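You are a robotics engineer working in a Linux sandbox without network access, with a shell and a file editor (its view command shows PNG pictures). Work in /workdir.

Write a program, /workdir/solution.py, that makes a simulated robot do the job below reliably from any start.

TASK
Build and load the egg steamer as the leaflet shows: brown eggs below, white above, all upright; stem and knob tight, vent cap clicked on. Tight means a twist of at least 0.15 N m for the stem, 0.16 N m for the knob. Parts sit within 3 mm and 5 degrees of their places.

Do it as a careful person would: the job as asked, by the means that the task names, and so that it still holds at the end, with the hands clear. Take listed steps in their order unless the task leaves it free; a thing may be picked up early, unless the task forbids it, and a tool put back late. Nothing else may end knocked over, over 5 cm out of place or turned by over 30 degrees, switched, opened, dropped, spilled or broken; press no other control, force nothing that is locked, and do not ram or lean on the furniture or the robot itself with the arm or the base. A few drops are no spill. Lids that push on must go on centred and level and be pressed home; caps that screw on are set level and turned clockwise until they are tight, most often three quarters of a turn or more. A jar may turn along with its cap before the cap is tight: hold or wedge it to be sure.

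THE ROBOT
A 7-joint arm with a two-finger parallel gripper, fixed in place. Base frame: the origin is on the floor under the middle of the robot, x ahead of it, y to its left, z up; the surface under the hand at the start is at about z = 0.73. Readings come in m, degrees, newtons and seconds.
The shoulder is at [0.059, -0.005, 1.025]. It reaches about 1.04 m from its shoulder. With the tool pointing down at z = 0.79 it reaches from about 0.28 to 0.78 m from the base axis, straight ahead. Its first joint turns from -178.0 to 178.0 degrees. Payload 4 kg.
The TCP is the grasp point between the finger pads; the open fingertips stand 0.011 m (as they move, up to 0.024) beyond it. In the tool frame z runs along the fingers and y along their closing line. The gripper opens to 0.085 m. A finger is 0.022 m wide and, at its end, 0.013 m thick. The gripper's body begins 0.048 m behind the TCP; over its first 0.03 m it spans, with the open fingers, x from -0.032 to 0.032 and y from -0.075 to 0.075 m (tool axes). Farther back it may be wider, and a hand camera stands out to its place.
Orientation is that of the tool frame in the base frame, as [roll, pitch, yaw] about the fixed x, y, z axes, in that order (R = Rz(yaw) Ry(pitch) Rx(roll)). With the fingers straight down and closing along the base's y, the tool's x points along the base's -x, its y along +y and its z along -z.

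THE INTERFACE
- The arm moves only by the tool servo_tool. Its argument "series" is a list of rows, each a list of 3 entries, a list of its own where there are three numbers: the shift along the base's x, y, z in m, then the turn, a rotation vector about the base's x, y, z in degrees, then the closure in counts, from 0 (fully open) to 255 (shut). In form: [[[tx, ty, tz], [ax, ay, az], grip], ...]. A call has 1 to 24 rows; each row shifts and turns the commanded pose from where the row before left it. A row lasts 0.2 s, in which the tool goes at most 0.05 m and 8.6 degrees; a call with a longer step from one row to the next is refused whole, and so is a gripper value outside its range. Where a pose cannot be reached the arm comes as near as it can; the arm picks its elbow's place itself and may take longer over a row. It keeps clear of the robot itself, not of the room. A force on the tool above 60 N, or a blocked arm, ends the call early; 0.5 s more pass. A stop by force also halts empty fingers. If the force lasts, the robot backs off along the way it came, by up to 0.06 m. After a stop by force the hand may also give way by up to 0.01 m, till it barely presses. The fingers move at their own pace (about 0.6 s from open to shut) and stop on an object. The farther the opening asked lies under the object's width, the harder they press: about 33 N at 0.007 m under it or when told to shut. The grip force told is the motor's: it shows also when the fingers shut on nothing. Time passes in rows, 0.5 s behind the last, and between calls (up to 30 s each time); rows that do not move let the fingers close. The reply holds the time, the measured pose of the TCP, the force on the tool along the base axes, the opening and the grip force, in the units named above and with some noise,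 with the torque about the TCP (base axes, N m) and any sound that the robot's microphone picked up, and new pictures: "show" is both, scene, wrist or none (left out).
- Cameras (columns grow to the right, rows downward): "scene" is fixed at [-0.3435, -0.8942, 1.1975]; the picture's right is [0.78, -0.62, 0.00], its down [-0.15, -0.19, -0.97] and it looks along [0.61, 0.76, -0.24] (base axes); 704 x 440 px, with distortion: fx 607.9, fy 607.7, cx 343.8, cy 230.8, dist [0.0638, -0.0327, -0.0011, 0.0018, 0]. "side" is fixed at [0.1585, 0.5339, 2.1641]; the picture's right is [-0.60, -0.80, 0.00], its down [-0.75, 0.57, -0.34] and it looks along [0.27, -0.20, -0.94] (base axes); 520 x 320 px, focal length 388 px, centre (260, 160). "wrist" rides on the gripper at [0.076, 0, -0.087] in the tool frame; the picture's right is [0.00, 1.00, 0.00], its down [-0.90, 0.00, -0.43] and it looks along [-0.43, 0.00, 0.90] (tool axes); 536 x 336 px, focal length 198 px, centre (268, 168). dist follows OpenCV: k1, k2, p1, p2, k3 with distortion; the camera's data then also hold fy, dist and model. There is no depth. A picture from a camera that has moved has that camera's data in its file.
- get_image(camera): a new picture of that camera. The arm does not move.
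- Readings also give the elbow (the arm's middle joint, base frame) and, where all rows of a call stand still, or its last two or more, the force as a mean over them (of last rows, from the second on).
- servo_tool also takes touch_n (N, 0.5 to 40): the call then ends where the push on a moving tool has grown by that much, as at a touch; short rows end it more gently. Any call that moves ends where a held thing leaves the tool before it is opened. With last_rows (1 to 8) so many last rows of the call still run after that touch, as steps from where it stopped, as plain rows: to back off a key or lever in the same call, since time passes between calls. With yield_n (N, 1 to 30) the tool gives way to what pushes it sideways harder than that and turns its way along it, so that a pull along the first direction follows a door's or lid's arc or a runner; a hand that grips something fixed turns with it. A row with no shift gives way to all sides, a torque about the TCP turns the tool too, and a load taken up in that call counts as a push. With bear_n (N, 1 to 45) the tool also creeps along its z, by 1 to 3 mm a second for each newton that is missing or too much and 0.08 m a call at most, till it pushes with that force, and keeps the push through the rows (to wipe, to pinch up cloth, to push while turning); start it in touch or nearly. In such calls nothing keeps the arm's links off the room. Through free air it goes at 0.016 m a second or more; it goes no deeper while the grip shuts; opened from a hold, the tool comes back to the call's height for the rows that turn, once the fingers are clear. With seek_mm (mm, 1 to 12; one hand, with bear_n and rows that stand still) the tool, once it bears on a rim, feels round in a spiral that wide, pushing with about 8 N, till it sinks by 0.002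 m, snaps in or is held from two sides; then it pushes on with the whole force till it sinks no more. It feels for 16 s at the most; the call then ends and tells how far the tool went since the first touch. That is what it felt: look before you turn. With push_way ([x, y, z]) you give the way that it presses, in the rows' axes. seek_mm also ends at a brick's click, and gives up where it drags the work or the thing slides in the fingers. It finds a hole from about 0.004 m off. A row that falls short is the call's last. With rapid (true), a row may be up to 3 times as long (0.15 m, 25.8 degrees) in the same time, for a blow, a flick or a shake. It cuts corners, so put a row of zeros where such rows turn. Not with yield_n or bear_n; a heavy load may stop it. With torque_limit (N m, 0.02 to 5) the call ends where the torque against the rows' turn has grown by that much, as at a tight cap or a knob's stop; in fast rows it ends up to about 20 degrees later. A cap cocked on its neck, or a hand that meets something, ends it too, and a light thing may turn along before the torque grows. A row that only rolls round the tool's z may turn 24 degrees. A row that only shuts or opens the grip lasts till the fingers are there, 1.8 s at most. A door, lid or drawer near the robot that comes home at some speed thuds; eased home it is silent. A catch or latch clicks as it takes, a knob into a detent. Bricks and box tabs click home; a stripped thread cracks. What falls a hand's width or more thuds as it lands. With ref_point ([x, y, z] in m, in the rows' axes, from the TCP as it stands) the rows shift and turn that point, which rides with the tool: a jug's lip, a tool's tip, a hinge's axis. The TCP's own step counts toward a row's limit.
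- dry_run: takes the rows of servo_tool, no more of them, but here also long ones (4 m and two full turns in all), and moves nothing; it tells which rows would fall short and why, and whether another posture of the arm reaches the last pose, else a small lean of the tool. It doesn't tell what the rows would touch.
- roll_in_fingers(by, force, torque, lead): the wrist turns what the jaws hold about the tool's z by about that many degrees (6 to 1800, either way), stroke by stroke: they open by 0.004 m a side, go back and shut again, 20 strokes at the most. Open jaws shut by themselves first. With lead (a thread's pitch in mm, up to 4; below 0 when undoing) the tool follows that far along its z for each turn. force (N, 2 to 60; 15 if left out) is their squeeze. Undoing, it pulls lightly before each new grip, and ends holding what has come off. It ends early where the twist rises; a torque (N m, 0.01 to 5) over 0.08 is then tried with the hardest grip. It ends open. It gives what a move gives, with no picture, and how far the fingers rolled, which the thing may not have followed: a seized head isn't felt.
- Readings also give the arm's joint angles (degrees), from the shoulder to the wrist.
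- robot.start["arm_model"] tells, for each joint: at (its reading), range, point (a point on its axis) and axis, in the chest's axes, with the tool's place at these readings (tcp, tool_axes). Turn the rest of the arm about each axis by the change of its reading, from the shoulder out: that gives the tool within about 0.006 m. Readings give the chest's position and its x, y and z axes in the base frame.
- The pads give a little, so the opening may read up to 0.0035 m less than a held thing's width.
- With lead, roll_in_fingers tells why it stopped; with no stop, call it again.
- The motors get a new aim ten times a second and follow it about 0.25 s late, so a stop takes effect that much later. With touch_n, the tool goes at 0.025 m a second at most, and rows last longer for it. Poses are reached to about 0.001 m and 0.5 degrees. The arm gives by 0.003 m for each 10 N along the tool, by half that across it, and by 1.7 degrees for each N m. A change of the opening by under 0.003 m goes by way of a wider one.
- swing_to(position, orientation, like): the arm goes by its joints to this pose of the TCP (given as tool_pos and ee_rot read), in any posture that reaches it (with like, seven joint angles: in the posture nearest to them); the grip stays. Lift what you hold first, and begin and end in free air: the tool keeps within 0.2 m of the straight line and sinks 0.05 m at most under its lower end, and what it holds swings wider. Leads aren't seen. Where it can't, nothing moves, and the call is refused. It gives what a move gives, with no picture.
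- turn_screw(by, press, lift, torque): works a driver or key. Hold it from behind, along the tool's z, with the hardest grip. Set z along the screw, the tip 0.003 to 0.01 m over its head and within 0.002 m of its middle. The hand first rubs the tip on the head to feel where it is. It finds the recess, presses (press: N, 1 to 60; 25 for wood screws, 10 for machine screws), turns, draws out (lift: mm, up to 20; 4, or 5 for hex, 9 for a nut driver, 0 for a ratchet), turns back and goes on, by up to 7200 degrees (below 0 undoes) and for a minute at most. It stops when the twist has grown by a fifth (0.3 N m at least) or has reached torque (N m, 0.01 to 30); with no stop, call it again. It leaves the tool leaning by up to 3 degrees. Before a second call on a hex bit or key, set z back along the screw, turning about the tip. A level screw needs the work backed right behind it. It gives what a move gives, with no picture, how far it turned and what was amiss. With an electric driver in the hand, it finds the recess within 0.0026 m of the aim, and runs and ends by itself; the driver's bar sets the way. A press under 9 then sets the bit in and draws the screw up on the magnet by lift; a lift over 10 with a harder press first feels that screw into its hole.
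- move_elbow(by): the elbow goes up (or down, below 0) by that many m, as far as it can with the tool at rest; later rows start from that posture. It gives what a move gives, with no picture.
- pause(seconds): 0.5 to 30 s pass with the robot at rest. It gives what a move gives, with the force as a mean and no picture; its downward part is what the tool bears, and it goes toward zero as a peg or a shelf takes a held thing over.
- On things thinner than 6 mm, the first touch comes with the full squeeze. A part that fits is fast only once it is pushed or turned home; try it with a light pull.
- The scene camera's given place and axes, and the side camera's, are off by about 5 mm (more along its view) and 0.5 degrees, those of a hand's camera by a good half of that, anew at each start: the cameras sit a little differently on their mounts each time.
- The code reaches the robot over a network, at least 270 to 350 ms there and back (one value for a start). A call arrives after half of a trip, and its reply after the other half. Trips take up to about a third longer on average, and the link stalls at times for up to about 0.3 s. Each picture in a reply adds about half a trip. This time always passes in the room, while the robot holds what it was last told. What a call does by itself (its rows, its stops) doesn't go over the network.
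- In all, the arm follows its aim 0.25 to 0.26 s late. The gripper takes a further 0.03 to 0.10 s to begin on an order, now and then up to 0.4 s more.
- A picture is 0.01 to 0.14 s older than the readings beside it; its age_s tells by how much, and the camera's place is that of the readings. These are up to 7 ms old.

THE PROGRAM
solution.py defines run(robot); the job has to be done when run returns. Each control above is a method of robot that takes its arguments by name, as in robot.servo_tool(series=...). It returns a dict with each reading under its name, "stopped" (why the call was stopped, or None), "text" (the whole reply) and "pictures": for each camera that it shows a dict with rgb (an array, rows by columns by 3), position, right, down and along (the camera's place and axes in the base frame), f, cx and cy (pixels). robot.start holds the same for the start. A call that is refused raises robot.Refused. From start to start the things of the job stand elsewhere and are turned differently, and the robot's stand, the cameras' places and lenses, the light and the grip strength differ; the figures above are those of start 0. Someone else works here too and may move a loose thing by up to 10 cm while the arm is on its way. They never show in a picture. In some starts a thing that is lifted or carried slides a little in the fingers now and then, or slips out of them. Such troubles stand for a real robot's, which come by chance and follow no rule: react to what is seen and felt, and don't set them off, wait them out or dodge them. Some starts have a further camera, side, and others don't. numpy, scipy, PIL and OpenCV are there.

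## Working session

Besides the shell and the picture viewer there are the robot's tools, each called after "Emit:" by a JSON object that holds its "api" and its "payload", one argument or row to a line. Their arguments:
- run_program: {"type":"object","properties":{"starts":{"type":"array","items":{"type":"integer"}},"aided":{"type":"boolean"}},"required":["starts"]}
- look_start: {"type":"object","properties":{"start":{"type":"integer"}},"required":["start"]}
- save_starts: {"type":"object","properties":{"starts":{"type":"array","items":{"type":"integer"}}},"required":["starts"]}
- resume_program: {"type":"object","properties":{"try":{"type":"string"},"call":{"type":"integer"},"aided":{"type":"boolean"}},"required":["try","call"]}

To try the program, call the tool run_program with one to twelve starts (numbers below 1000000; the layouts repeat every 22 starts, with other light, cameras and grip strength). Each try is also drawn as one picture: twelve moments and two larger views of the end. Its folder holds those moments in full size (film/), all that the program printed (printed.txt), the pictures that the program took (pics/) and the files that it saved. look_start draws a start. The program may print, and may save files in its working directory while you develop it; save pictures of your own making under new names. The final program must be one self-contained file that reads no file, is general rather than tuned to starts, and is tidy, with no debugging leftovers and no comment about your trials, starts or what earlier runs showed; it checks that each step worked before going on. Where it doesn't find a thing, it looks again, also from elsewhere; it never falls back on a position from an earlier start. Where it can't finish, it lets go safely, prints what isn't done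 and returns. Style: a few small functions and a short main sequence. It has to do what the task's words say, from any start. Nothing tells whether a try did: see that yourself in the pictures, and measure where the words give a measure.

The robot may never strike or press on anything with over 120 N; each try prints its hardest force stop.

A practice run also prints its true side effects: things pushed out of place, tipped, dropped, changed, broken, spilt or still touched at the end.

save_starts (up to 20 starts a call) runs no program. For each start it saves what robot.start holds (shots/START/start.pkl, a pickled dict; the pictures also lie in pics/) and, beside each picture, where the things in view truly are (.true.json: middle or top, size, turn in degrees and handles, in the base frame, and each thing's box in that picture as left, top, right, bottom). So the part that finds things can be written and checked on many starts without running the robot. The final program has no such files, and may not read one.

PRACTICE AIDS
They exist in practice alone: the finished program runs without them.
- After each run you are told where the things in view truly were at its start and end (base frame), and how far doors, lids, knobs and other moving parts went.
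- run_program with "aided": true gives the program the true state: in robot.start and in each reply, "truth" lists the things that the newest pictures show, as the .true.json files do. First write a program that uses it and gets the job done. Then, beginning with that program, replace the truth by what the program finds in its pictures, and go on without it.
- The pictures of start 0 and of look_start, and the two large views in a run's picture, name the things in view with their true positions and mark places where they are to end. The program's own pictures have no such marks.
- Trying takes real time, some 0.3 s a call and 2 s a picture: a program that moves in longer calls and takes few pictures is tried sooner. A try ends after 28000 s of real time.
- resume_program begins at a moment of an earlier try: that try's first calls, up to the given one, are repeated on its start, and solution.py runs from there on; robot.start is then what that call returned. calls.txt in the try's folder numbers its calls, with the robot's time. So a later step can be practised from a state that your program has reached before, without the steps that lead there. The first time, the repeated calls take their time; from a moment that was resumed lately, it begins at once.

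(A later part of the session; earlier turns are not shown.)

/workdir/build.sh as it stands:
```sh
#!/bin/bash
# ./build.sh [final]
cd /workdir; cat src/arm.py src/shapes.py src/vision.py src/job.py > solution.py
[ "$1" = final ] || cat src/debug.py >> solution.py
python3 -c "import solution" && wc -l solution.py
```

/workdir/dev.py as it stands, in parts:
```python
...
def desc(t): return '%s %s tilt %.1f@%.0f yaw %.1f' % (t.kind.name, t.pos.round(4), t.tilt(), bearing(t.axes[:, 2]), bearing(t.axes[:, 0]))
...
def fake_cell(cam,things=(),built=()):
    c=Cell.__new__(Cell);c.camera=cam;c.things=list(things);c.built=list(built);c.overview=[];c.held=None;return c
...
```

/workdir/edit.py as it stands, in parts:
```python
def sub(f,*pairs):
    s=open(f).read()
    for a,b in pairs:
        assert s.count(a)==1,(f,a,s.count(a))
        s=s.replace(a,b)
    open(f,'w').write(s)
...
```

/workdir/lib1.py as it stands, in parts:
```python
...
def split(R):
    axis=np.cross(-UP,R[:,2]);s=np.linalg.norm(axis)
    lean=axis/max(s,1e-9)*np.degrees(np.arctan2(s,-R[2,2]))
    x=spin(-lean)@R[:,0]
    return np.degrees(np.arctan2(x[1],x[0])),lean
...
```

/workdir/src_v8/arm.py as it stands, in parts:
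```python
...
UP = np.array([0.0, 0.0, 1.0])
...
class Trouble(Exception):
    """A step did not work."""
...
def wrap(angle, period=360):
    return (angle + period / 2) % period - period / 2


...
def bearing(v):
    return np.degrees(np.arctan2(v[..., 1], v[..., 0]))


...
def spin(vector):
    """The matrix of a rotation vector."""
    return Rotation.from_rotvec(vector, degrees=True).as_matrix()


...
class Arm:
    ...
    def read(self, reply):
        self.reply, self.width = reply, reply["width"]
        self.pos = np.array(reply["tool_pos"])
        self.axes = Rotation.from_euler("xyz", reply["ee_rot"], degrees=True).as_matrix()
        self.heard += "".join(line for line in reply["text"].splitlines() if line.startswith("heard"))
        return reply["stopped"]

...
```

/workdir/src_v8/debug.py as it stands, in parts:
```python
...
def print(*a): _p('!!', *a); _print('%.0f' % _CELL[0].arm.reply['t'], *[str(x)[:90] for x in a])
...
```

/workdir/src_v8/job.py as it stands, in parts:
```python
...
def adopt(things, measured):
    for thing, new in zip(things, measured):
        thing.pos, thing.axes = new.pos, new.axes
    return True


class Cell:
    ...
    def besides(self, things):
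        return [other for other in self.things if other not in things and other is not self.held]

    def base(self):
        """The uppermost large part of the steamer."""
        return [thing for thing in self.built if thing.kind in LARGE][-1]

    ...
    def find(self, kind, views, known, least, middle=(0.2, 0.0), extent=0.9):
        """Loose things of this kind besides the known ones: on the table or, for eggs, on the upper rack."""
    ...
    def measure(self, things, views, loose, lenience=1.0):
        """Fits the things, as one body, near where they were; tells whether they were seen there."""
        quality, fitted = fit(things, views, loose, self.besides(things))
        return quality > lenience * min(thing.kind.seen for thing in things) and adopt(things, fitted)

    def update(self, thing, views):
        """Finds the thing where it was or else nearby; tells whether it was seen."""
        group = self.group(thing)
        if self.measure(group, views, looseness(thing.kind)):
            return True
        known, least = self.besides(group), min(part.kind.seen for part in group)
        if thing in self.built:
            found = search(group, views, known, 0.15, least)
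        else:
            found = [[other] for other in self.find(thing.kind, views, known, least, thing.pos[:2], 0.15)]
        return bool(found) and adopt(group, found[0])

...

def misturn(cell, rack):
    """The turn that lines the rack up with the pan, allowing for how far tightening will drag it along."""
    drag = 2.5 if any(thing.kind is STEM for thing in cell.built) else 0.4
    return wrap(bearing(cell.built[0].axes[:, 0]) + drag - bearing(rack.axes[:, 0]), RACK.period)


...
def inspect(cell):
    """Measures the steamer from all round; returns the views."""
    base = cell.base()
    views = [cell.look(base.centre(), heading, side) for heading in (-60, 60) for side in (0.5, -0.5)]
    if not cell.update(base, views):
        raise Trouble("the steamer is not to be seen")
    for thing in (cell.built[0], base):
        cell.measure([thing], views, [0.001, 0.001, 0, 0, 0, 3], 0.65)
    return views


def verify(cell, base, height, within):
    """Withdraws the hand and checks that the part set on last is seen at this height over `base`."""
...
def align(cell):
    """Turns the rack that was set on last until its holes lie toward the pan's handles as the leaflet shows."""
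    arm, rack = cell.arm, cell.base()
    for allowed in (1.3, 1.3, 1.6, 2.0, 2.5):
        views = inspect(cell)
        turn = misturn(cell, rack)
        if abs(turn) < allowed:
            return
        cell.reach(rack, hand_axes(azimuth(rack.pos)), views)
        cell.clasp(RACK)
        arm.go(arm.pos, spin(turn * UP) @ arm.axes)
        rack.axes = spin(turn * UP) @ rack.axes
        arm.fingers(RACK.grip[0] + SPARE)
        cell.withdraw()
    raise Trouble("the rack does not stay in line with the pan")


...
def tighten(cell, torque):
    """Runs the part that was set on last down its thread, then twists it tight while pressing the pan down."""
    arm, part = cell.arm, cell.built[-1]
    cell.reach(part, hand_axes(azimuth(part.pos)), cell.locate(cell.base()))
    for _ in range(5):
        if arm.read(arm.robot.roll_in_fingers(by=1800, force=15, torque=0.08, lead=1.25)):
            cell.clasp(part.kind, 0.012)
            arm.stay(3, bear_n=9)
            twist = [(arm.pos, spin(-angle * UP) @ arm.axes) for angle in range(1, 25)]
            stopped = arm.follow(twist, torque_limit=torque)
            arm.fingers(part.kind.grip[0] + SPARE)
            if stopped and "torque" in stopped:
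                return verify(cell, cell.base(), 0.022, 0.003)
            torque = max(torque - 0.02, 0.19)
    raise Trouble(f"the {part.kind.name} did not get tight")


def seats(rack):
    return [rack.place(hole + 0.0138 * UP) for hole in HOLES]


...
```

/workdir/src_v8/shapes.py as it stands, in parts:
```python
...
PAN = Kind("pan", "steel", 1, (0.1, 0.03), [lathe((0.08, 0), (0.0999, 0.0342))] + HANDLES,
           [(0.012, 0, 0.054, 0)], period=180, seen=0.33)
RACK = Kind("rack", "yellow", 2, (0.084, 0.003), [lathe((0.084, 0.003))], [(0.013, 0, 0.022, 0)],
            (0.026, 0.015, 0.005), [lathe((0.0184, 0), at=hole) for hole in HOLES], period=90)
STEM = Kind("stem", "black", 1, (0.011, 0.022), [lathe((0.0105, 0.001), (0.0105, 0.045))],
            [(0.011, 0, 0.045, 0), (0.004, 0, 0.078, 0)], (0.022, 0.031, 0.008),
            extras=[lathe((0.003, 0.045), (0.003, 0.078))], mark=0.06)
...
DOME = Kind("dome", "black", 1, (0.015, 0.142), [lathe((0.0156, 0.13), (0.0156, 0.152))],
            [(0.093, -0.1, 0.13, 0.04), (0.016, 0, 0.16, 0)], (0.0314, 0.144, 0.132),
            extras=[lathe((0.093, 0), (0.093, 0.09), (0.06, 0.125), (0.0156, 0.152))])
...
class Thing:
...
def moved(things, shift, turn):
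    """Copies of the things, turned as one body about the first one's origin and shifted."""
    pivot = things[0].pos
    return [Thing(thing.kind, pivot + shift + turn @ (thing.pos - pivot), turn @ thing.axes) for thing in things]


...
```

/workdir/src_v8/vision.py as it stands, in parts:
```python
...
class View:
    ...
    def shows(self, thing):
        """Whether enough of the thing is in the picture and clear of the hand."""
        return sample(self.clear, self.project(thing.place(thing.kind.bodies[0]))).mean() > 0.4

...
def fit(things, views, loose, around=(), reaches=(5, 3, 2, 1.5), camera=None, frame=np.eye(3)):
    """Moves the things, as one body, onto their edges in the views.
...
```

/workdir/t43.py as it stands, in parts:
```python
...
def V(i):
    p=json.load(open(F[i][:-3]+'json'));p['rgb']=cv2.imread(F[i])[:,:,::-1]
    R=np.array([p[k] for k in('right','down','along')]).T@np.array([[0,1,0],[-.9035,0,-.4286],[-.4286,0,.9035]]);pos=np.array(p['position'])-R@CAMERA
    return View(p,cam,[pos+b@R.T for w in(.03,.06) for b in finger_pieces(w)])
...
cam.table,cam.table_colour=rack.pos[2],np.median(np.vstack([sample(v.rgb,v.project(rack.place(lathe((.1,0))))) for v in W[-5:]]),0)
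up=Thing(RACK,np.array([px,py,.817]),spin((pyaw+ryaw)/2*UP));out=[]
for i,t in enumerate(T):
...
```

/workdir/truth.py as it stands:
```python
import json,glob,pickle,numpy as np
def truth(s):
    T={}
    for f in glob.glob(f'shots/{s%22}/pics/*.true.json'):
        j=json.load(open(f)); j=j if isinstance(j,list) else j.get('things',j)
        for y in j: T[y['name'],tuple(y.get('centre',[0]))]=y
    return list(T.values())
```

```bash
cd /workdir && cat dev.py; cat sumr.py; cat t35.py t36.py; cat qs.py
```

```text
import pickle,glob,sys,time
from dataclasses import dataclass
for f in ('arm','shapes','vision','job'): exec(compile(open(f'src/{f}.py').read(),f'src/{f}.py','exec'))
from mont import mont
from truth import truth
np.set_printoptions(precision=4,suppress=True,linewidth=200)
def pose_of(r): return np.array(r['tool_pos']),Rotation.from_euler('xyz',r['ee_rot'],degrees=True).as_matrix()
def mkview(r,cam):
    p,R=pose_of(r['pose']);v=View(r['pictures']['wrist'],cam,[p+b@R.T for b in finger_pieces(r['pose']['width'])]);v.reply=r;return v
def loadlog(f,cam=None):
    cam=cam or Camera();L=pickle.load(open(f,'rb'))
    V=[]
    for t,r in L:
        v=mkview(r,cam);v.tag=t;V.append(v)
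    return cam,V
def table_colour(cam,V,racks):
    S=[]
    for v in V:
        for c in racks:
            px=v.project(lathe((0.1,0),at=np.r_[c[:2],cam.table]));S.append(sample(v.rgb,px)[sample(v.clear,px)>0.99])
    cam.table_colour=np.median(np.vstack(S),0)
    for v in V:v.sort_colours()
def draw(v,things=(),scale=3,edges=True):
    im=cv2.resize(v.rgb[:,:,::-1].astype(np.uint8),None,fx=scale,fy=scale,interpolation=cv2.INTER_CUBIC)
    for t in things:
        for p in v.project(t.place(outline(v,t)[0])):
            if abs(p).max()<2000: cv2.circle(im,tuple(((p+.5)*scale).astype(int)),1,(255,0,0),-1)
        if edges:
            for p in find_edges(v,t,1.5)[2]: cv2.circle(im,tuple(((p+.5)*scale).astype(int)),1,(0,0,255),-1)
    return im
def crop(v,t,r,size=300,edges=True):
    c=t.place(np.mean(t.kind.bodies[0],0));u=v.project(c);d=((c-v.pos)@v.axes)[2];h=r/d*v.focal;k=size/2/h
    im=cv2.warpAffine(v.rgb[:,:,::-1].astype(np.uint8),np.array([[k,0,size/2-u[0]*k],[0,k,size/2-u[1]*k]]),(size,size),flags=cv2.INTER_CUBIC)
    for P,col in ((v.project(t.place(outline(v,t)[0])),(255,0,0)),(find_edges(v,t,1.5)[2] if edges else [],(0,0,255))):
        for p in P: cv2.circle(im,tuple(((p-u)*k+size/2).round().astype(int)),1,col,-1)
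    return im
NAME={'rack':'egg rack','pan':'steamer pan','dome':'steamer dome','brown egg':'large egg','white egg':'large egg'}
def trues(s,kind): return [t for t in truth(s) if t['name']==NAME.get(kind.name,kind.name)]
def nearest_true(s,t): return min(trues(s,t.kind),key=lambda x:np.linalg.norm(np.array(x['centre'][:2])-t.pos[:2]))
FILES=sorted(glob.glob('runs/01[56]_*/log.pkl'))
def calibrated(f,verbose=False):
    s=int(f.split('start')[1].split('/')[0]);cam,V=loadlog(f)
    S=[v for v in V if v.tag in('wide','survey')]
    B=blobs(RACK,S,[.2,0],.9);table_colour(cam,V,B[:2])
    q,rack=examine(RACK,S,min(B[:2],key=lambda p:np.hypot(*p[:2])))
    C=[v for v in V if v.tag=='cal']
    q2=fit(rack,C+S,[.01,.01,.01,0,0,5],(8,5,3,2,1.5,1.5),cam);cam.table=rack.pos[2]
    if verbose: print(s,len(B),round(q,2),round(q2,2),(cam.shift*1000).round(1),cam.turn.round(2),'rack err',((rack.pos-nearest_true(s,rack)['centre']+.011*UP)*1000).round(1))
    return s,cam,V
KBY={k.name:k for k in LARGE + SMALL}
def records(run):
    d=glob.glob(f'runs/{run}*/')[0]
    return [r for f in sorted(glob.glob(d+'log*.pkl')) for r in pickle.load(open(f,'rb'))]
def load(run,cam=None,only=None):
    """debug log -> list of views; each has .reply (dict), .things, .built, .held as at that time"""
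    V=[]
    for i,r in enumerate(records(run)):
        if only is not None and i not in only: V.append(None);continue
        p=r['pictures']['wrist'];p['rgb']=cv2.imdecode(p['rgb'],1)
        c=cam
        if c is None: c=Camera();vars(c).update(r['camera'])
        v=mkview(r,c);v.tag=r['tag'];v.things=[Thing(KBY[t[0]],t[1],t[2]) for t in r['things']]
        v.built=[v.things[i] for i in r['built']] if 'built' in r else [t for t,u in zip(v.things,r['things']) if u[3]]
        v.held=None
        if r['in_hand']:
            P,R=pose_of(r['pose']);n,a,b=r['in_hand'];v.held=Thing(KBY[n],P+R@a,R@b)
            del v.things[r['held'] if 'held' in r else [u[4] for u in r['things']].index(True)]
        V.append(v)
    return V
def bgr(v): return v.rgb[:,:,::-1].astype(np.uint8)
def desc(t): return '%s %s tilt %.1f@%.0f yaw %.1f' % (t.kind.name, t.pos.round(4), t.tilt(), bearing(t.axes[:, 2]), bearing(t.axes[:, 0]))
def true_of(v,t):
    T=[u for u in v.reply['truth'] or [] if u['name']==NAME.get(t.kind.name,t.kind.name)]
    return min(T,key=lambda u:np.linalg.norm(np.array(u['centre'])-t.pos)) if T else None
def fake_cell(cam,things=(),built=()):
    c=Cell.__new__(Cell);c.camera=cam;c.things=list(things);c.built=list(built);c.overview=[];c.held=None;return c
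def unpack(r):
    r=dict(r);p=dict(r['pictures']['wrist']);p['rgb']=cv2.imdecode(p['rgb'],1);r['pictures']={'wrist':p}
    c=Camera();vars(c).update(r['camera']);v=mkview(r,c);v.things=[Thing(KBY[t[0]],t[1],t[2]) for t in r['things']]
    v.built=[v.things[i] for i in r['built']];v.held=None
    if r['in_hand']:
        P,R=pose_of(r['pose']);n,a,b=r['in_hand'];v.held=Thing(KBY[n],P+R@a,R@b);del v.things[r['held']]
    return v
# per run: rack yaw against the pan by step, eggs, dome, pushes
import re,glob,sys,numpy as np
w=lambda a:(a+45)%90-45
D={4:[],9:[]};ET=[]
for f in sorted(glob.glob(f'runs/{sys.argv[1]}_*/trace.txt')):
    step=0;yaw={};eggs={};seat={};dome=[];push={};pan=None;tq=[]
    for l in open(f):
        m=re.search(r'=== step (\d+)',l)
        if m: step=int(m[1])
        if '> seat_egg' in l: seat[step]=seat.get(step,0)+1
        if 'push_way' in l: push[step]=push.get(step,'')+('s' if 'seek' in l else 'p')
        if 'torque_limit' in l: tq.append(('T' if 'torque' in l.split('}')[1] else '-'))
        m=re.search(r'fit (\w+) (\d+)v (\d+)t q ([\d.]+) ([a-z ]+) \[([^\]]*)\] tilt ([\d.]+)@\S+ yaw (\S+)(?: TRUE \[([^\]]*)\] yaw (\S+) tilt (\S+))?',l)
        if not m: continue
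        p=np.array(m[6].split(),float)
        if m[1]=='inspect':
            if m[5]=='pan': pan=(p,float(m[8]))
            if m[5]=='rack': yaw.setdefault(step,[]).append(round(w(float(m[8])-pan[1]),1))
            if m[5]=='dome': dome.append(round(float(np.linalg.norm((p-pan[0])[:2]))*1000,1))
        if m[1]=='load_eggs': eggs.setdefault(step,[]).append('%.0f/%s'%(float(m[7]),m[11]));ET.append((float(m[7]),float(m[11] or 'nan')))
    for k in D:
        if k in yaw: D[k].append(yaw[k][-1]-yaw[k-2][-1])
    print(f[5:17],'yaw',' '.join('%d:%s'%(k,','.join(map(str,v))) for k,v in yaw.items() if k in(2,4,7,9,10)),'| dome',dome,'| push',''.join('%d%s '%kv for kv in push.items()),''.join(tq))
    print('      eggs',list(seat.values()),' | '.join(' '.join(v) for v in eggs.values()))
print({k:(np.mean(v).round(1),np.std(v).round(1)) for k,v in D.items()})
# final true egg tilt by variant (XX 0/1)
import re,glob,sys,numpy as np
RX=r'fit (\w+) (\d+)v (\d+)t q ([\d.]+) ([a-z ]+) \[([^\]]*)\] tilt ([\d.]+)@(\S+) yaw (\S+)(?: TRUE \[([^\]]*)\] yaw (\S+) tilt (\S+))?'
rows=[]
for f in sorted(glob.glob(f'runs/{sys.argv[1]}_*/trace.txt')):
    pend=[];pick=hand=None;ht=0;xx=None
    for l in open(f):
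        m=re.search(r'XX (\d) (.*)',l)
        if m: xx=(int(m[1]),m[2])
        m=re.search(r'place heading (\S+) tilt (\S+)',l)
        if m: ht=float(m[2]);hand=None
        m=re.search(r'held release (\w+) egg \[([^\]]*)\]',l)
        if m and hand and pick: pend.append((np.array(m[2].split(),float),m[1],pick,hand,ht,xx))
        m=re.search(RX,l)
        if not m or not m[5].endswith('egg'): continue
        p=np.array(m[6].split(),float);v=(float(m[7]),float(m[8]),float(m[12] or 'nan'))
        if m[1]=='confirm': pick=v
        if m[1]=='check_hold' and hand is None: hand=v
        if m[1]=='load_eggs':
            c=[x for x in pend if np.linalg.norm(x[0]-p)<.01]
            if c: x=c[-1];rows.append((f[9:17],x[1],x[5][0],x[2][2],x[3][2],x[4],v[0],v[2],x[5][1]));pend=[y for y in pend if np.linalg.norm(y[0]-p)>=.01]
for use in (0,1):
    A=np.array([r[3:8] for r in rows if r[2]==use]); s=A[:,0]<1.5
    print(use,len(A),'upright',s.sum(),'final true',np.bincount(A[s,4].astype(int)),'rms',np.sqrt((A[s,4]**2).mean()).round(2),'hand rms',np.sqrt((A[s,1]**2).mean()).round(2),'final-hand',(A[s,4]-A[s,1]).mean().round(2), 'meas rms',np.sqrt((A[s,3]**2).mean()).round(2))
for r in rows:
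    if r[7]>=3: print(r)
import re,glob,sys,numpy as np
RX=r'fit (\w+) (\d+)v (\d+)t q ([\d.]+) ([a-z ]+) \[([^\]]*)\] tilt ([\d.]+)@(\S+) yaw (\S+)(?: TRUE \[([^\]]*)\] yaw (\S+) tilt (\S+))?'
rows=[]
for f in sorted(sum([glob.glob(f'runs/{a}_*/trace.txt') for a in sys.argv[1:]],[])):
    pend=[];pick=hand=None;ht=0;xx=None
    for l in open(f):
        m=re.search(r'place heading (\S+) tilt (\S+)',l)
        if m: ht=float(m[2]);hand=None
        m=re.search(r'held release (\w+) egg \[([^\]]*)\]',l)
        if m and hand and pick: pend.append((np.array(m[2].split(),float),m[1],pick,hand,ht))
        m=re.search(RX,l)
        if not m or not m[5].endswith('egg'): continue
        p=np.array(m[6].split(),float);v=(float(m[7]),float(m[8]),float(m[12] or 'nan'),p,float(m[4]))
        if m[1]=='confirm': pick=v
        if m[1]=='check_hold' and hand is None: hand=v
        if m[1]=='load_eggs':
            c=[x for x in pend if np.linalg.norm(x[0]-p)<.01]
            if c: x=c[-1];rows.append((f[5:17],x[1],int(np.linalg.norm((x[2][3]-p)[:2])<.12),x[2][0],x[2][2],x[2][4],x[3][0],x[3][2],x[4],v[0],v[2]));pend=[y for y in pend if np.linalg.norm(y[0]-p)>=.01]
print('run colour reseat pickest picktrue q handfit handtrue handtilt finalmeas finaltrue')
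for r in rows:
    if r[2] or r[3]>3.3 or r[4]>0: print(*r)
# margins of the fit qualities in the traces: python3 qs.py 029
import re,glob,sys,numpy as np
Q={}
for f in sorted(glob.glob(f'runs/{sys.argv[1]}_*/trace.txt')):
    step=0
    for l in open(f):
        m=re.search(r'=== step (\d+)',l)
        if m: step=int(m[1])
        m=re.search(r'fit (\w+) (\d+)v (\d+)t q ([\d.]+) ([a-z ]+) \[([^\]]*)\](.*)',l)
        if not m or m[1] in('check_hold','neighbour'): continue
        p=np.array(m[6].split(),float);t=re.search(r'TRUE \[([^\]]*)\]',m[7])
        ok=t and np.linalg.norm((np.array(t[1].split(','),float)-p)[:2])<.004
        where='' if p[2]<.745 or (m[5].endswith('egg') and m[1] in('update','confirm') and p[2]<.8) else 'up' if p[2]>.8 else 'low'
        Q.setdefault((m[1],'1v' if m[2]=='1' else 'nv','1t' if m[3]=='1' else 'grp',m[5],where),[[],[]])[0 if ok else 1].append(float(m[4]))
for k,(a,b) in sorted(Q.items()):
    if a and (min(a)<.68 or b): print(' '.join(k).ljust(42),'n %3d min %.2f p5 %.2f med %.2f'%(len(a),min(a),np.percentile(a,5),np.median(a)),'| off:',sorted(b)[::-1][:8])
```

```bash
cd /workdir && cat > /tmp/e.py <<'EOF'
from edit import sub
sub('src/job.py',
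('''    def update(self, thing, views):
''','''    def refit(self, things, views):
        """Fits the first of the things by itself, starting from several turns, and moves the others along."""
        first, loose = things[0], [0.001, 0.001, 0, 0, 0, 3]
        fits = [fit(moved([first], 0, spin(turn * UP)), views, loose, self.besides([first]))
                for turn in ((0, -5, 5, -10, 10) if first.kind.period else (0,))]
        quality, (best,) = max(fits, key=lambda result: result[0])
        if quality > 0.65 * first.kind.seen:
            adopt(things, moved(things, best.pos - first.pos, best.axes @ first.axes.T))

    def update(self, thing, views):
'''),
('''def misturn(cell, rack):
    """The turn that lines the rack up with the pan, allowing for how far tightening will drag it along."""
    drag = 2.5 if any(thing.kind is STEM for thing in cell.built) else 0.4
    return wrap(bearing(cell.built[0].axes[:, 0]) + drag - bearing(rack.axes[:, 0]), RACK.period)
''','''def skew(cell, rack):
    """How far the rack is turned from having its holes toward the pan's handles as the leaflet shows."""
    return wrap(bearing(rack.axes[:, 0]) - bearing(cell.built[0].axes[:, 0]), RACK.period)


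def misturn(cell, rack):
    """The turn that lines the rack up with the pan, allowing for how far tightening will drag it along."""
    drag = 1.9 if any(thing.kind is STEM for thing in cell.built) else 0.4
    return drag - skew(cell, rack)
'''),
('''    for thing in (cell.built[0], base):
        cell.measure([thing], views, [0.001, 0.001, 0, 0, 0, 3], 0.65)
''','''    split = cell.built.index(base)
    for things in (cell.built[:split], cell.built[split:]):
        cell.refit(things, views)
'''),
('''    """Turns the rack that was set on last until its holes lie toward the pan's handles as the leaflet shows."""
''','''    """Turns the rack that was set on last until it is in line with the pan."""
'''),
('(1.3, 1.3, 1.6, 2.0, 2.5)','(1.0, 1.0, 1.3, 1.6, 2.0)'),
('''            if stopped and "torque" in stopped:
                return verify(cell, cell.base(), 0.022, 0.003)
            torque = max(torque - 0.02, 0.19)
    raise Trouble(f"the {part.kind.name} did not get tight")
''','''            if stopped and "torque" in stopped:
                break
            torque = max(torque - 0.02, 0.19)
    else:
        raise Trouble(f"the {part.kind.name} did not get tight")
    verify(cell, cell.base(), 0.022, 0.003)
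    if abs(skew(cell, cell.base())) > 5:
        raise Trouble("the rack has turned out of line with the pan")
'''))
EOF
cp /tmp/e.py e_tmp.py && python3 e_tmp.py && rm e_tmp.py && ./build.sh; grep -n "true\|yaw" runs/035_start127/printed.txt | head
```

```text
1261 solution.py
```

```bash
cd /workdir && cat > t45.py <<'EOF'
# offline check of refit on run 035 start 127: pan model turned along with the rack
import sys
sys.argv=['x','035_start127','0','0','0','0']
exec(open('t43.py').read().split('up=Thing')[0])
print(len(T),T[-1])
vs=[V(i) for i in range(len(T)-4,len(T))]
d=c.find(DOME,W,[],.3);print([desc(x) for x in d])
p=c.find(PAN,W,[],.3);print([desc(x) for x in p])
print(' '.join('%d:%d'%(i,t) for i,t in enumerate(T)))
EOF
python3 t45.py; cat runs/035_start127/printed.txt; grep -n "roll_in" runs/035_start127/calls.txt
```

```text
176 1899.8
['dome [ 0.5741 -0.1881  0.7306] tilt 0.0@0 yaw 2.1']
['pan [0.4636 0.079  0.7305] tilt 0.0@0 yaw 88.2']
0:8 1:10 2:14 3:18 4:22 5:25 6:36 7:40 8:47 9:54 10:58 11:76 12:81 13:85 14:89 15:94 16:104 17:108 18:113 19:118 20:127 21:147 22:173 23:177 24:185 25:190 26:199 27:204 28:212 29:217 30:225 31:230 32:234 33:238 34:248 35:267 36:289 37:294 38:302 39:307 40:313 41:317 42:322 43:436 44:441 45:449 46:454 47:460 48:467 49:473 50:477 51:484 52:500 53:517 54:521 55:528 56:532 57:539 58:560 59:565 60:569 61:574 62:580 63:584 64:594 65:622 66:643 67:648 68:655 69:659 70:668 71:693 72:717 73:721 74:730 75:734 76:744 77:764 78:786 79:790 80:799 81:803 82:809 83:814 84:821 85:825 86:834 87:856 88:871 89:877 90:905 91:909 92:916 93:921 94:938 95:942 96:949 97:953 98:959 99:963 100:967 101:971 102:981 103:998 104:1018 105:1022 106:1029 107:1033 108:1039 109:1043 110:1048 111:1275 112:1279 113:1286 114:1290 115:1296 116:1300 117:1306 118:1310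 119:1320 120:1348 121:1370 122:1374 123:1380 124:1384 125:1393 126:1412 127:1436 128:1441 129:1447 130:1450 131:1457 132:1477 133:1506 134:1510 135:1517 136:1521 137:1527 138:1550 139:1570 140:1574 141:1581 142:1585 143:1592 144:1596 145:1600 146:1604 147:1612 148:1634 149:1676 150:1680 151:1687 152:1691 153:1704 154:1709 155:1716 156:1720 157:1726 158:1730 159:1735 160:1740 161:1749 162:1767 163:1790 164:1794 165:1802 166:1806 167:1828 168:1832 169:1839 170:1843 171:1851 172:1878 173:1885 174:1892 175:1899
Setback: the arm was stopped (stopped in row 2: the held thing left the tool; the commanded pose is now the measured one)
175:175 392.9 s roll_in_fingers
176:176 417.2 s roll_in_fingers
519:519 1121.2 s roll_in_fingers
520:520 1193.1 s roll_in_fingers
521:521 1232.3 s roll_in_fingers
526:526 1257.7 s roll_in_fingers
```

```bash
cd /workdir && cat > t45.py <<'EOF'
# offline check of refit on run 035 start 127: pan model turned along with the rack
import sys
sys.argv=['x','035_start127','0','0','0','0']
exec(open('t43.py').read().split('up=Thing')[0])
for ids in ((99,100,101,102),(103,104,105,106,107),(104,105,106,107),(111,112,113,114)):
  vs=[V(i) for i in ids]
  for d in (0,-4,6,10,-10):
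    pan=Thing(PAN,np.array([.4636,.079,cam.table]),spin((88.2+d)*UP));lo=Thing(RACK,pan.pos+.02*UP,pan.axes);up=Thing(RACK,pan.pos+.087*UP,spin((88.2+8)*UP))
    c=fake_cell(cam,[pan,lo,up],[pan,lo,up]);t=time.time()
    c.refit([pan,lo],vs);c.refit([up],vs)
    print(ids,d,desc(pan),'skew %.1f'%skew(c,up),'%.1fs'%(time.time()-t))
EOF
python3 t45.py
```

```text
(99, 100, 101, 102) 0 pan [0.466  0.0792 0.7307] tilt 0.0@0 yaw 88.9 skew 10.3 0.5s
(99, 100, 101, 102) -4 pan [0.466  0.0792 0.7307] tilt 0.0@0 yaw 88.9 skew 10.3 0.5s
(99, 100, 101, 102) 6 pan [0.466  0.0792 0.7307] tilt 0.0@0 yaw 88.9 skew 10.3 0.5s
(99, 100, 101, 102) 10 pan [0.466  0.0792 0.7307] tilt 0.0@0 yaw 88.9 skew 10.3 0.6s
(99, 100, 101, 102) -10 pan [0.4661 0.0792 0.7307] tilt 0.0@0 yaw 88.9 skew 10.3 0.7s
(103, 104, 105, 106, 107) 0 pan [0.4656 0.0789 0.7307] tilt 0.0@0 yaw 88.8 skew 10.2 0.7s
(103, 104, 105, 106, 107) -4 pan [0.4656 0.0789 0.7307] tilt 0.0@0 yaw 89.0 skew 10.1 0.7s
(103, 104, 105, 106, 107) 6 pan [0.4656 0.0789 0.7307] tilt 0.0@0 yaw 89.0 skew 10.1 0.9s
(103, 104, 105, 106, 107) 10 pan [0.4656 0.0789 0.7307] tilt 0.0@0 yaw 88.8 skew 10.2 0.6s
(103, 104, 105, 106, 107) -10 pan [0.4656 0.0789 0.7307] tilt 0.0@0 yaw 88.8 skew 10.3 0.7s
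(104, 105, 106, 107) 0 pan [0.4658 0.0791 0.7307] tilt 0.0@0 yaw 88.7 skew 10.3 0.6s
(104, 105, 106, 107) -4 pan [0.4658 0.0791 0.7307] tilt 0.0@0 yaw 88.7 skew 10.4 0.5s
(104, 105, 106, 107) 6 pan [0.4658 0.0791 0.7307] tilt 0.0@0 yaw 88.7 skew 10.4 0.6s
(104, 105, 106, 107) 10 pan [0.4658 0.0791 0.7307] tilt 0.0@0 yaw 88.7 skew 10.3 0.5s
(104, 105, 106, 107) -10 pan [0.4658 0.0791 0.7307] tilt 0.0@0 yaw 88.7 skew 10.4 0.5s
(111, 112, 113, 114) 0 pan [0.4655 0.0778 0.7307] tilt 0.0@0 yaw 88.6 skew 6.0 0.5s
(111, 112, 113, 114) -4 pan [0.4655 0.0778 0.7307] tilt 0.0@0 yaw 88.6 skew 6.0 0.8s
(111, 112, 113, 114) 6 pan [0.4655 0.0778 0.7307] tilt 0.0@0 yaw 88.6 skew 6.0 0.9s
(111, 112, 113, 114) 10 pan [0.4655 0.0778 0.7307] tilt 0.0@0 yaw 88.6 skew 6.0 0.9s
(111, 112, 113, 114) -10 pan [0.4655 0.0778 0.7307] tilt 0.0@0 yaw 88.6 skew 6.0 0.7s
```

```bash
cd /workdir && for f in runs/0{22,28,29,31,32,34}_*/trace.txt; do [ -f $f ] && awk -v f=$f '/=== step/{s=$4} /held thing left/&&/#/{sub(/ q \[[^]]*\]/,""); print substr(f,6,13), "step", s, substr($0,1,110)} /has left the fingers/{print substr(f,6,13), "step", s, substr($0,1,80)}' $f; done; grep -c "left" runs/035*/printed.txt
```

```text
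022_start47/t step 11 1625.4      #703 st 23  [0.4176, 0.3545, 1.1019] F [-0.8, 1.6, -0.8] Mz -0.02 w 0.0235 0.0 ['heard: thud', 'st
022_start48/t step 6  725.7 !! the rack has left the fingers; trying again
022_start51/t step 5  450.0      #186 st 2  [0.4213, 0.3257, 0.8346] F [1.0, 0.3, 0.5] Mz -0.02 w 0.0379 0.0 ['stopped in row 2: th
022_start58/t step 10 1342.3 !! the white egg has left the fingers; trying again
028_start59/t step 5  710.5 !! Setback: the brown egg has left the fingers
028_start59/t step 10 1487.5 !! Setback: the white egg has left the fingers
028_start61/t step 5  655.1      #276 st 2  [0.4151, 0.5303, 0.8293] F [0.0, -0.6, 0.9] Mz 0.02 w 0.0379 0.0 ['stopped in row 2: th
028_start61/t step 11 1851.3      #802 st 11  [0.564, -0.1913, 1.1023] F [0.3, -0.9, 0.2] Mz -0.02 w 0.024 0.3 ['stopped in row 8: t
028_start63/t step 10 1095.5      #454 st 23  [0.4998, 0.3147, 0.9553] F [0.3, 0.5, 0.7] Mz 0.03 w 0.0377 0.0 ['heard: thud', 'stopp
029_start69/t step 5  747.9      #340 st 3  [0.4287, 0.5065, 0.8346] F [0.4, 0.7, 0.4] Mz 0.0 w 0.0383 0.2 ['stopped in row 3: the 
029_start76/t step 10 1476.4 !! Setback: the white egg has left the fingers
029_start76/t step 11 1908.4      #823 st 2  [0.5697, -0.1666, 0.944] F [0.9, 0.3, -1.0] Mz 0.0 w 0.0232 0.1 ['stopped in row 2: the
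031_start101/ step 10 1398.7      #638 st 3  [0.5636, 0.57, 0.8319] F [0.2, -0.3, 0.7] Mz -0.01 w 0.0377 0.0 ['stopped in row 3: the
031_start89/t step 11 1727.2 !! Setback: the dome has left the fingers
031_start89/t step 11 1771.8      #819 st 3  [0.7483, -0.1122, 0.9472] F [-0.9, 0.3, 0.3] Mz 0.03 w 0.0227 0.1 ['stopped in row 3: t
031_start99/t step 5  698.2      #345 st 2  [0.4711, 0.4647, 0.8361] F [0.0, -1.5, 0.1] Mz 0.03 w 0.0385 0.1 ['stopped in row 2: th
032_start104/ step 5  670.1      #320 st 22  [0.4917, 0.4207, 0.9541] F [1.7, -1.1, -1.2] Mz -0.01 w 0.0384 0.1 ['heard: thud', 'st
032_start104/ step 13 1707.3      #789 st 20  [0.4586, -0.296, 0.9813] F [0.1, 0.0, 0.3] Mz 0.02 w 0.0227 0.1 ['heard: thud, thud', 
032_start108/ step 11 1460.9      #682 st 2  [0.6893, -0.0864, 0.9478] F [-0.9, 0.6, -0.7] Mz 0.0 w 0.0237 0.1 ['stopped in row 2: t
032_start111/ step 5  598.0      #275 st 2  [0.4611, 0.45, 0.8267] F [0.4, -0.5, 0.4] Mz 0.02 w 0.038 0.0 ['stopped in row 2: the h
032_start111/ step 10 1722.6      #767 st 2  [0.5394, 0.5987, 0.832] F [0.2, -0.3, -0.5] Mz 0.0 w 0.0378 0.0 ['stopped in row 2: the
032_start111/ step 10 1777.8      #797 st 24  [0.4733, 0.5975, 0.8277] F [0.6, 0.1, 1.0] Mz -0.04 w 0.0378 0.1 ['stopped in row 1: t
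032_start114/ step 1  129.1      #69 st 24  [0.7164, 0.1154, 0.9693] F [0.0, 0.7, 0.1] Mz -0.02 w 0.0181 0.1 ['heard: thud', 'stopp
032_start114/ step 5  635.9      #319 st 1  [0.4106, 0.4718, 0.8209] F [-0.5, 0.0, 0.2] Mz -0.01 w 0.0382 0.1 ['heard: thud', 'stop
032_start124/ step 3  259.1      #134 st 22  [0.279, -0.3427, 0.9869] F [-0.7, -0.7, 0.8] Mz 0.02 w 0.0138 0.1 ['heard: thud', 'sto
032_start124/ step 10 1334.3      #578 st 3  [0.5106, -0.0889, 0.8356] F [0.6, 0.2, 0.0] Mz -0.01 w 0.0374 0.6 ['stopped in row 3: t
runs/035_start115/printed.txt:0
runs/035_start116/printed.txt:1
runs/035_start117/printed.txt:0
runs/035_start118/printed.txt:0
runs/035_start119/printed.txt:0
runs/035_start120/printed.txt:0
runs/035_start121/printed.txt:0
runs/035_start122/printed.txt:0
runs/035_start123/printed.txt:0
runs/035_start125/printed.txt:1
runs/035_start126/printed.txt:0
runs/035_start127/printed.txt:1
```

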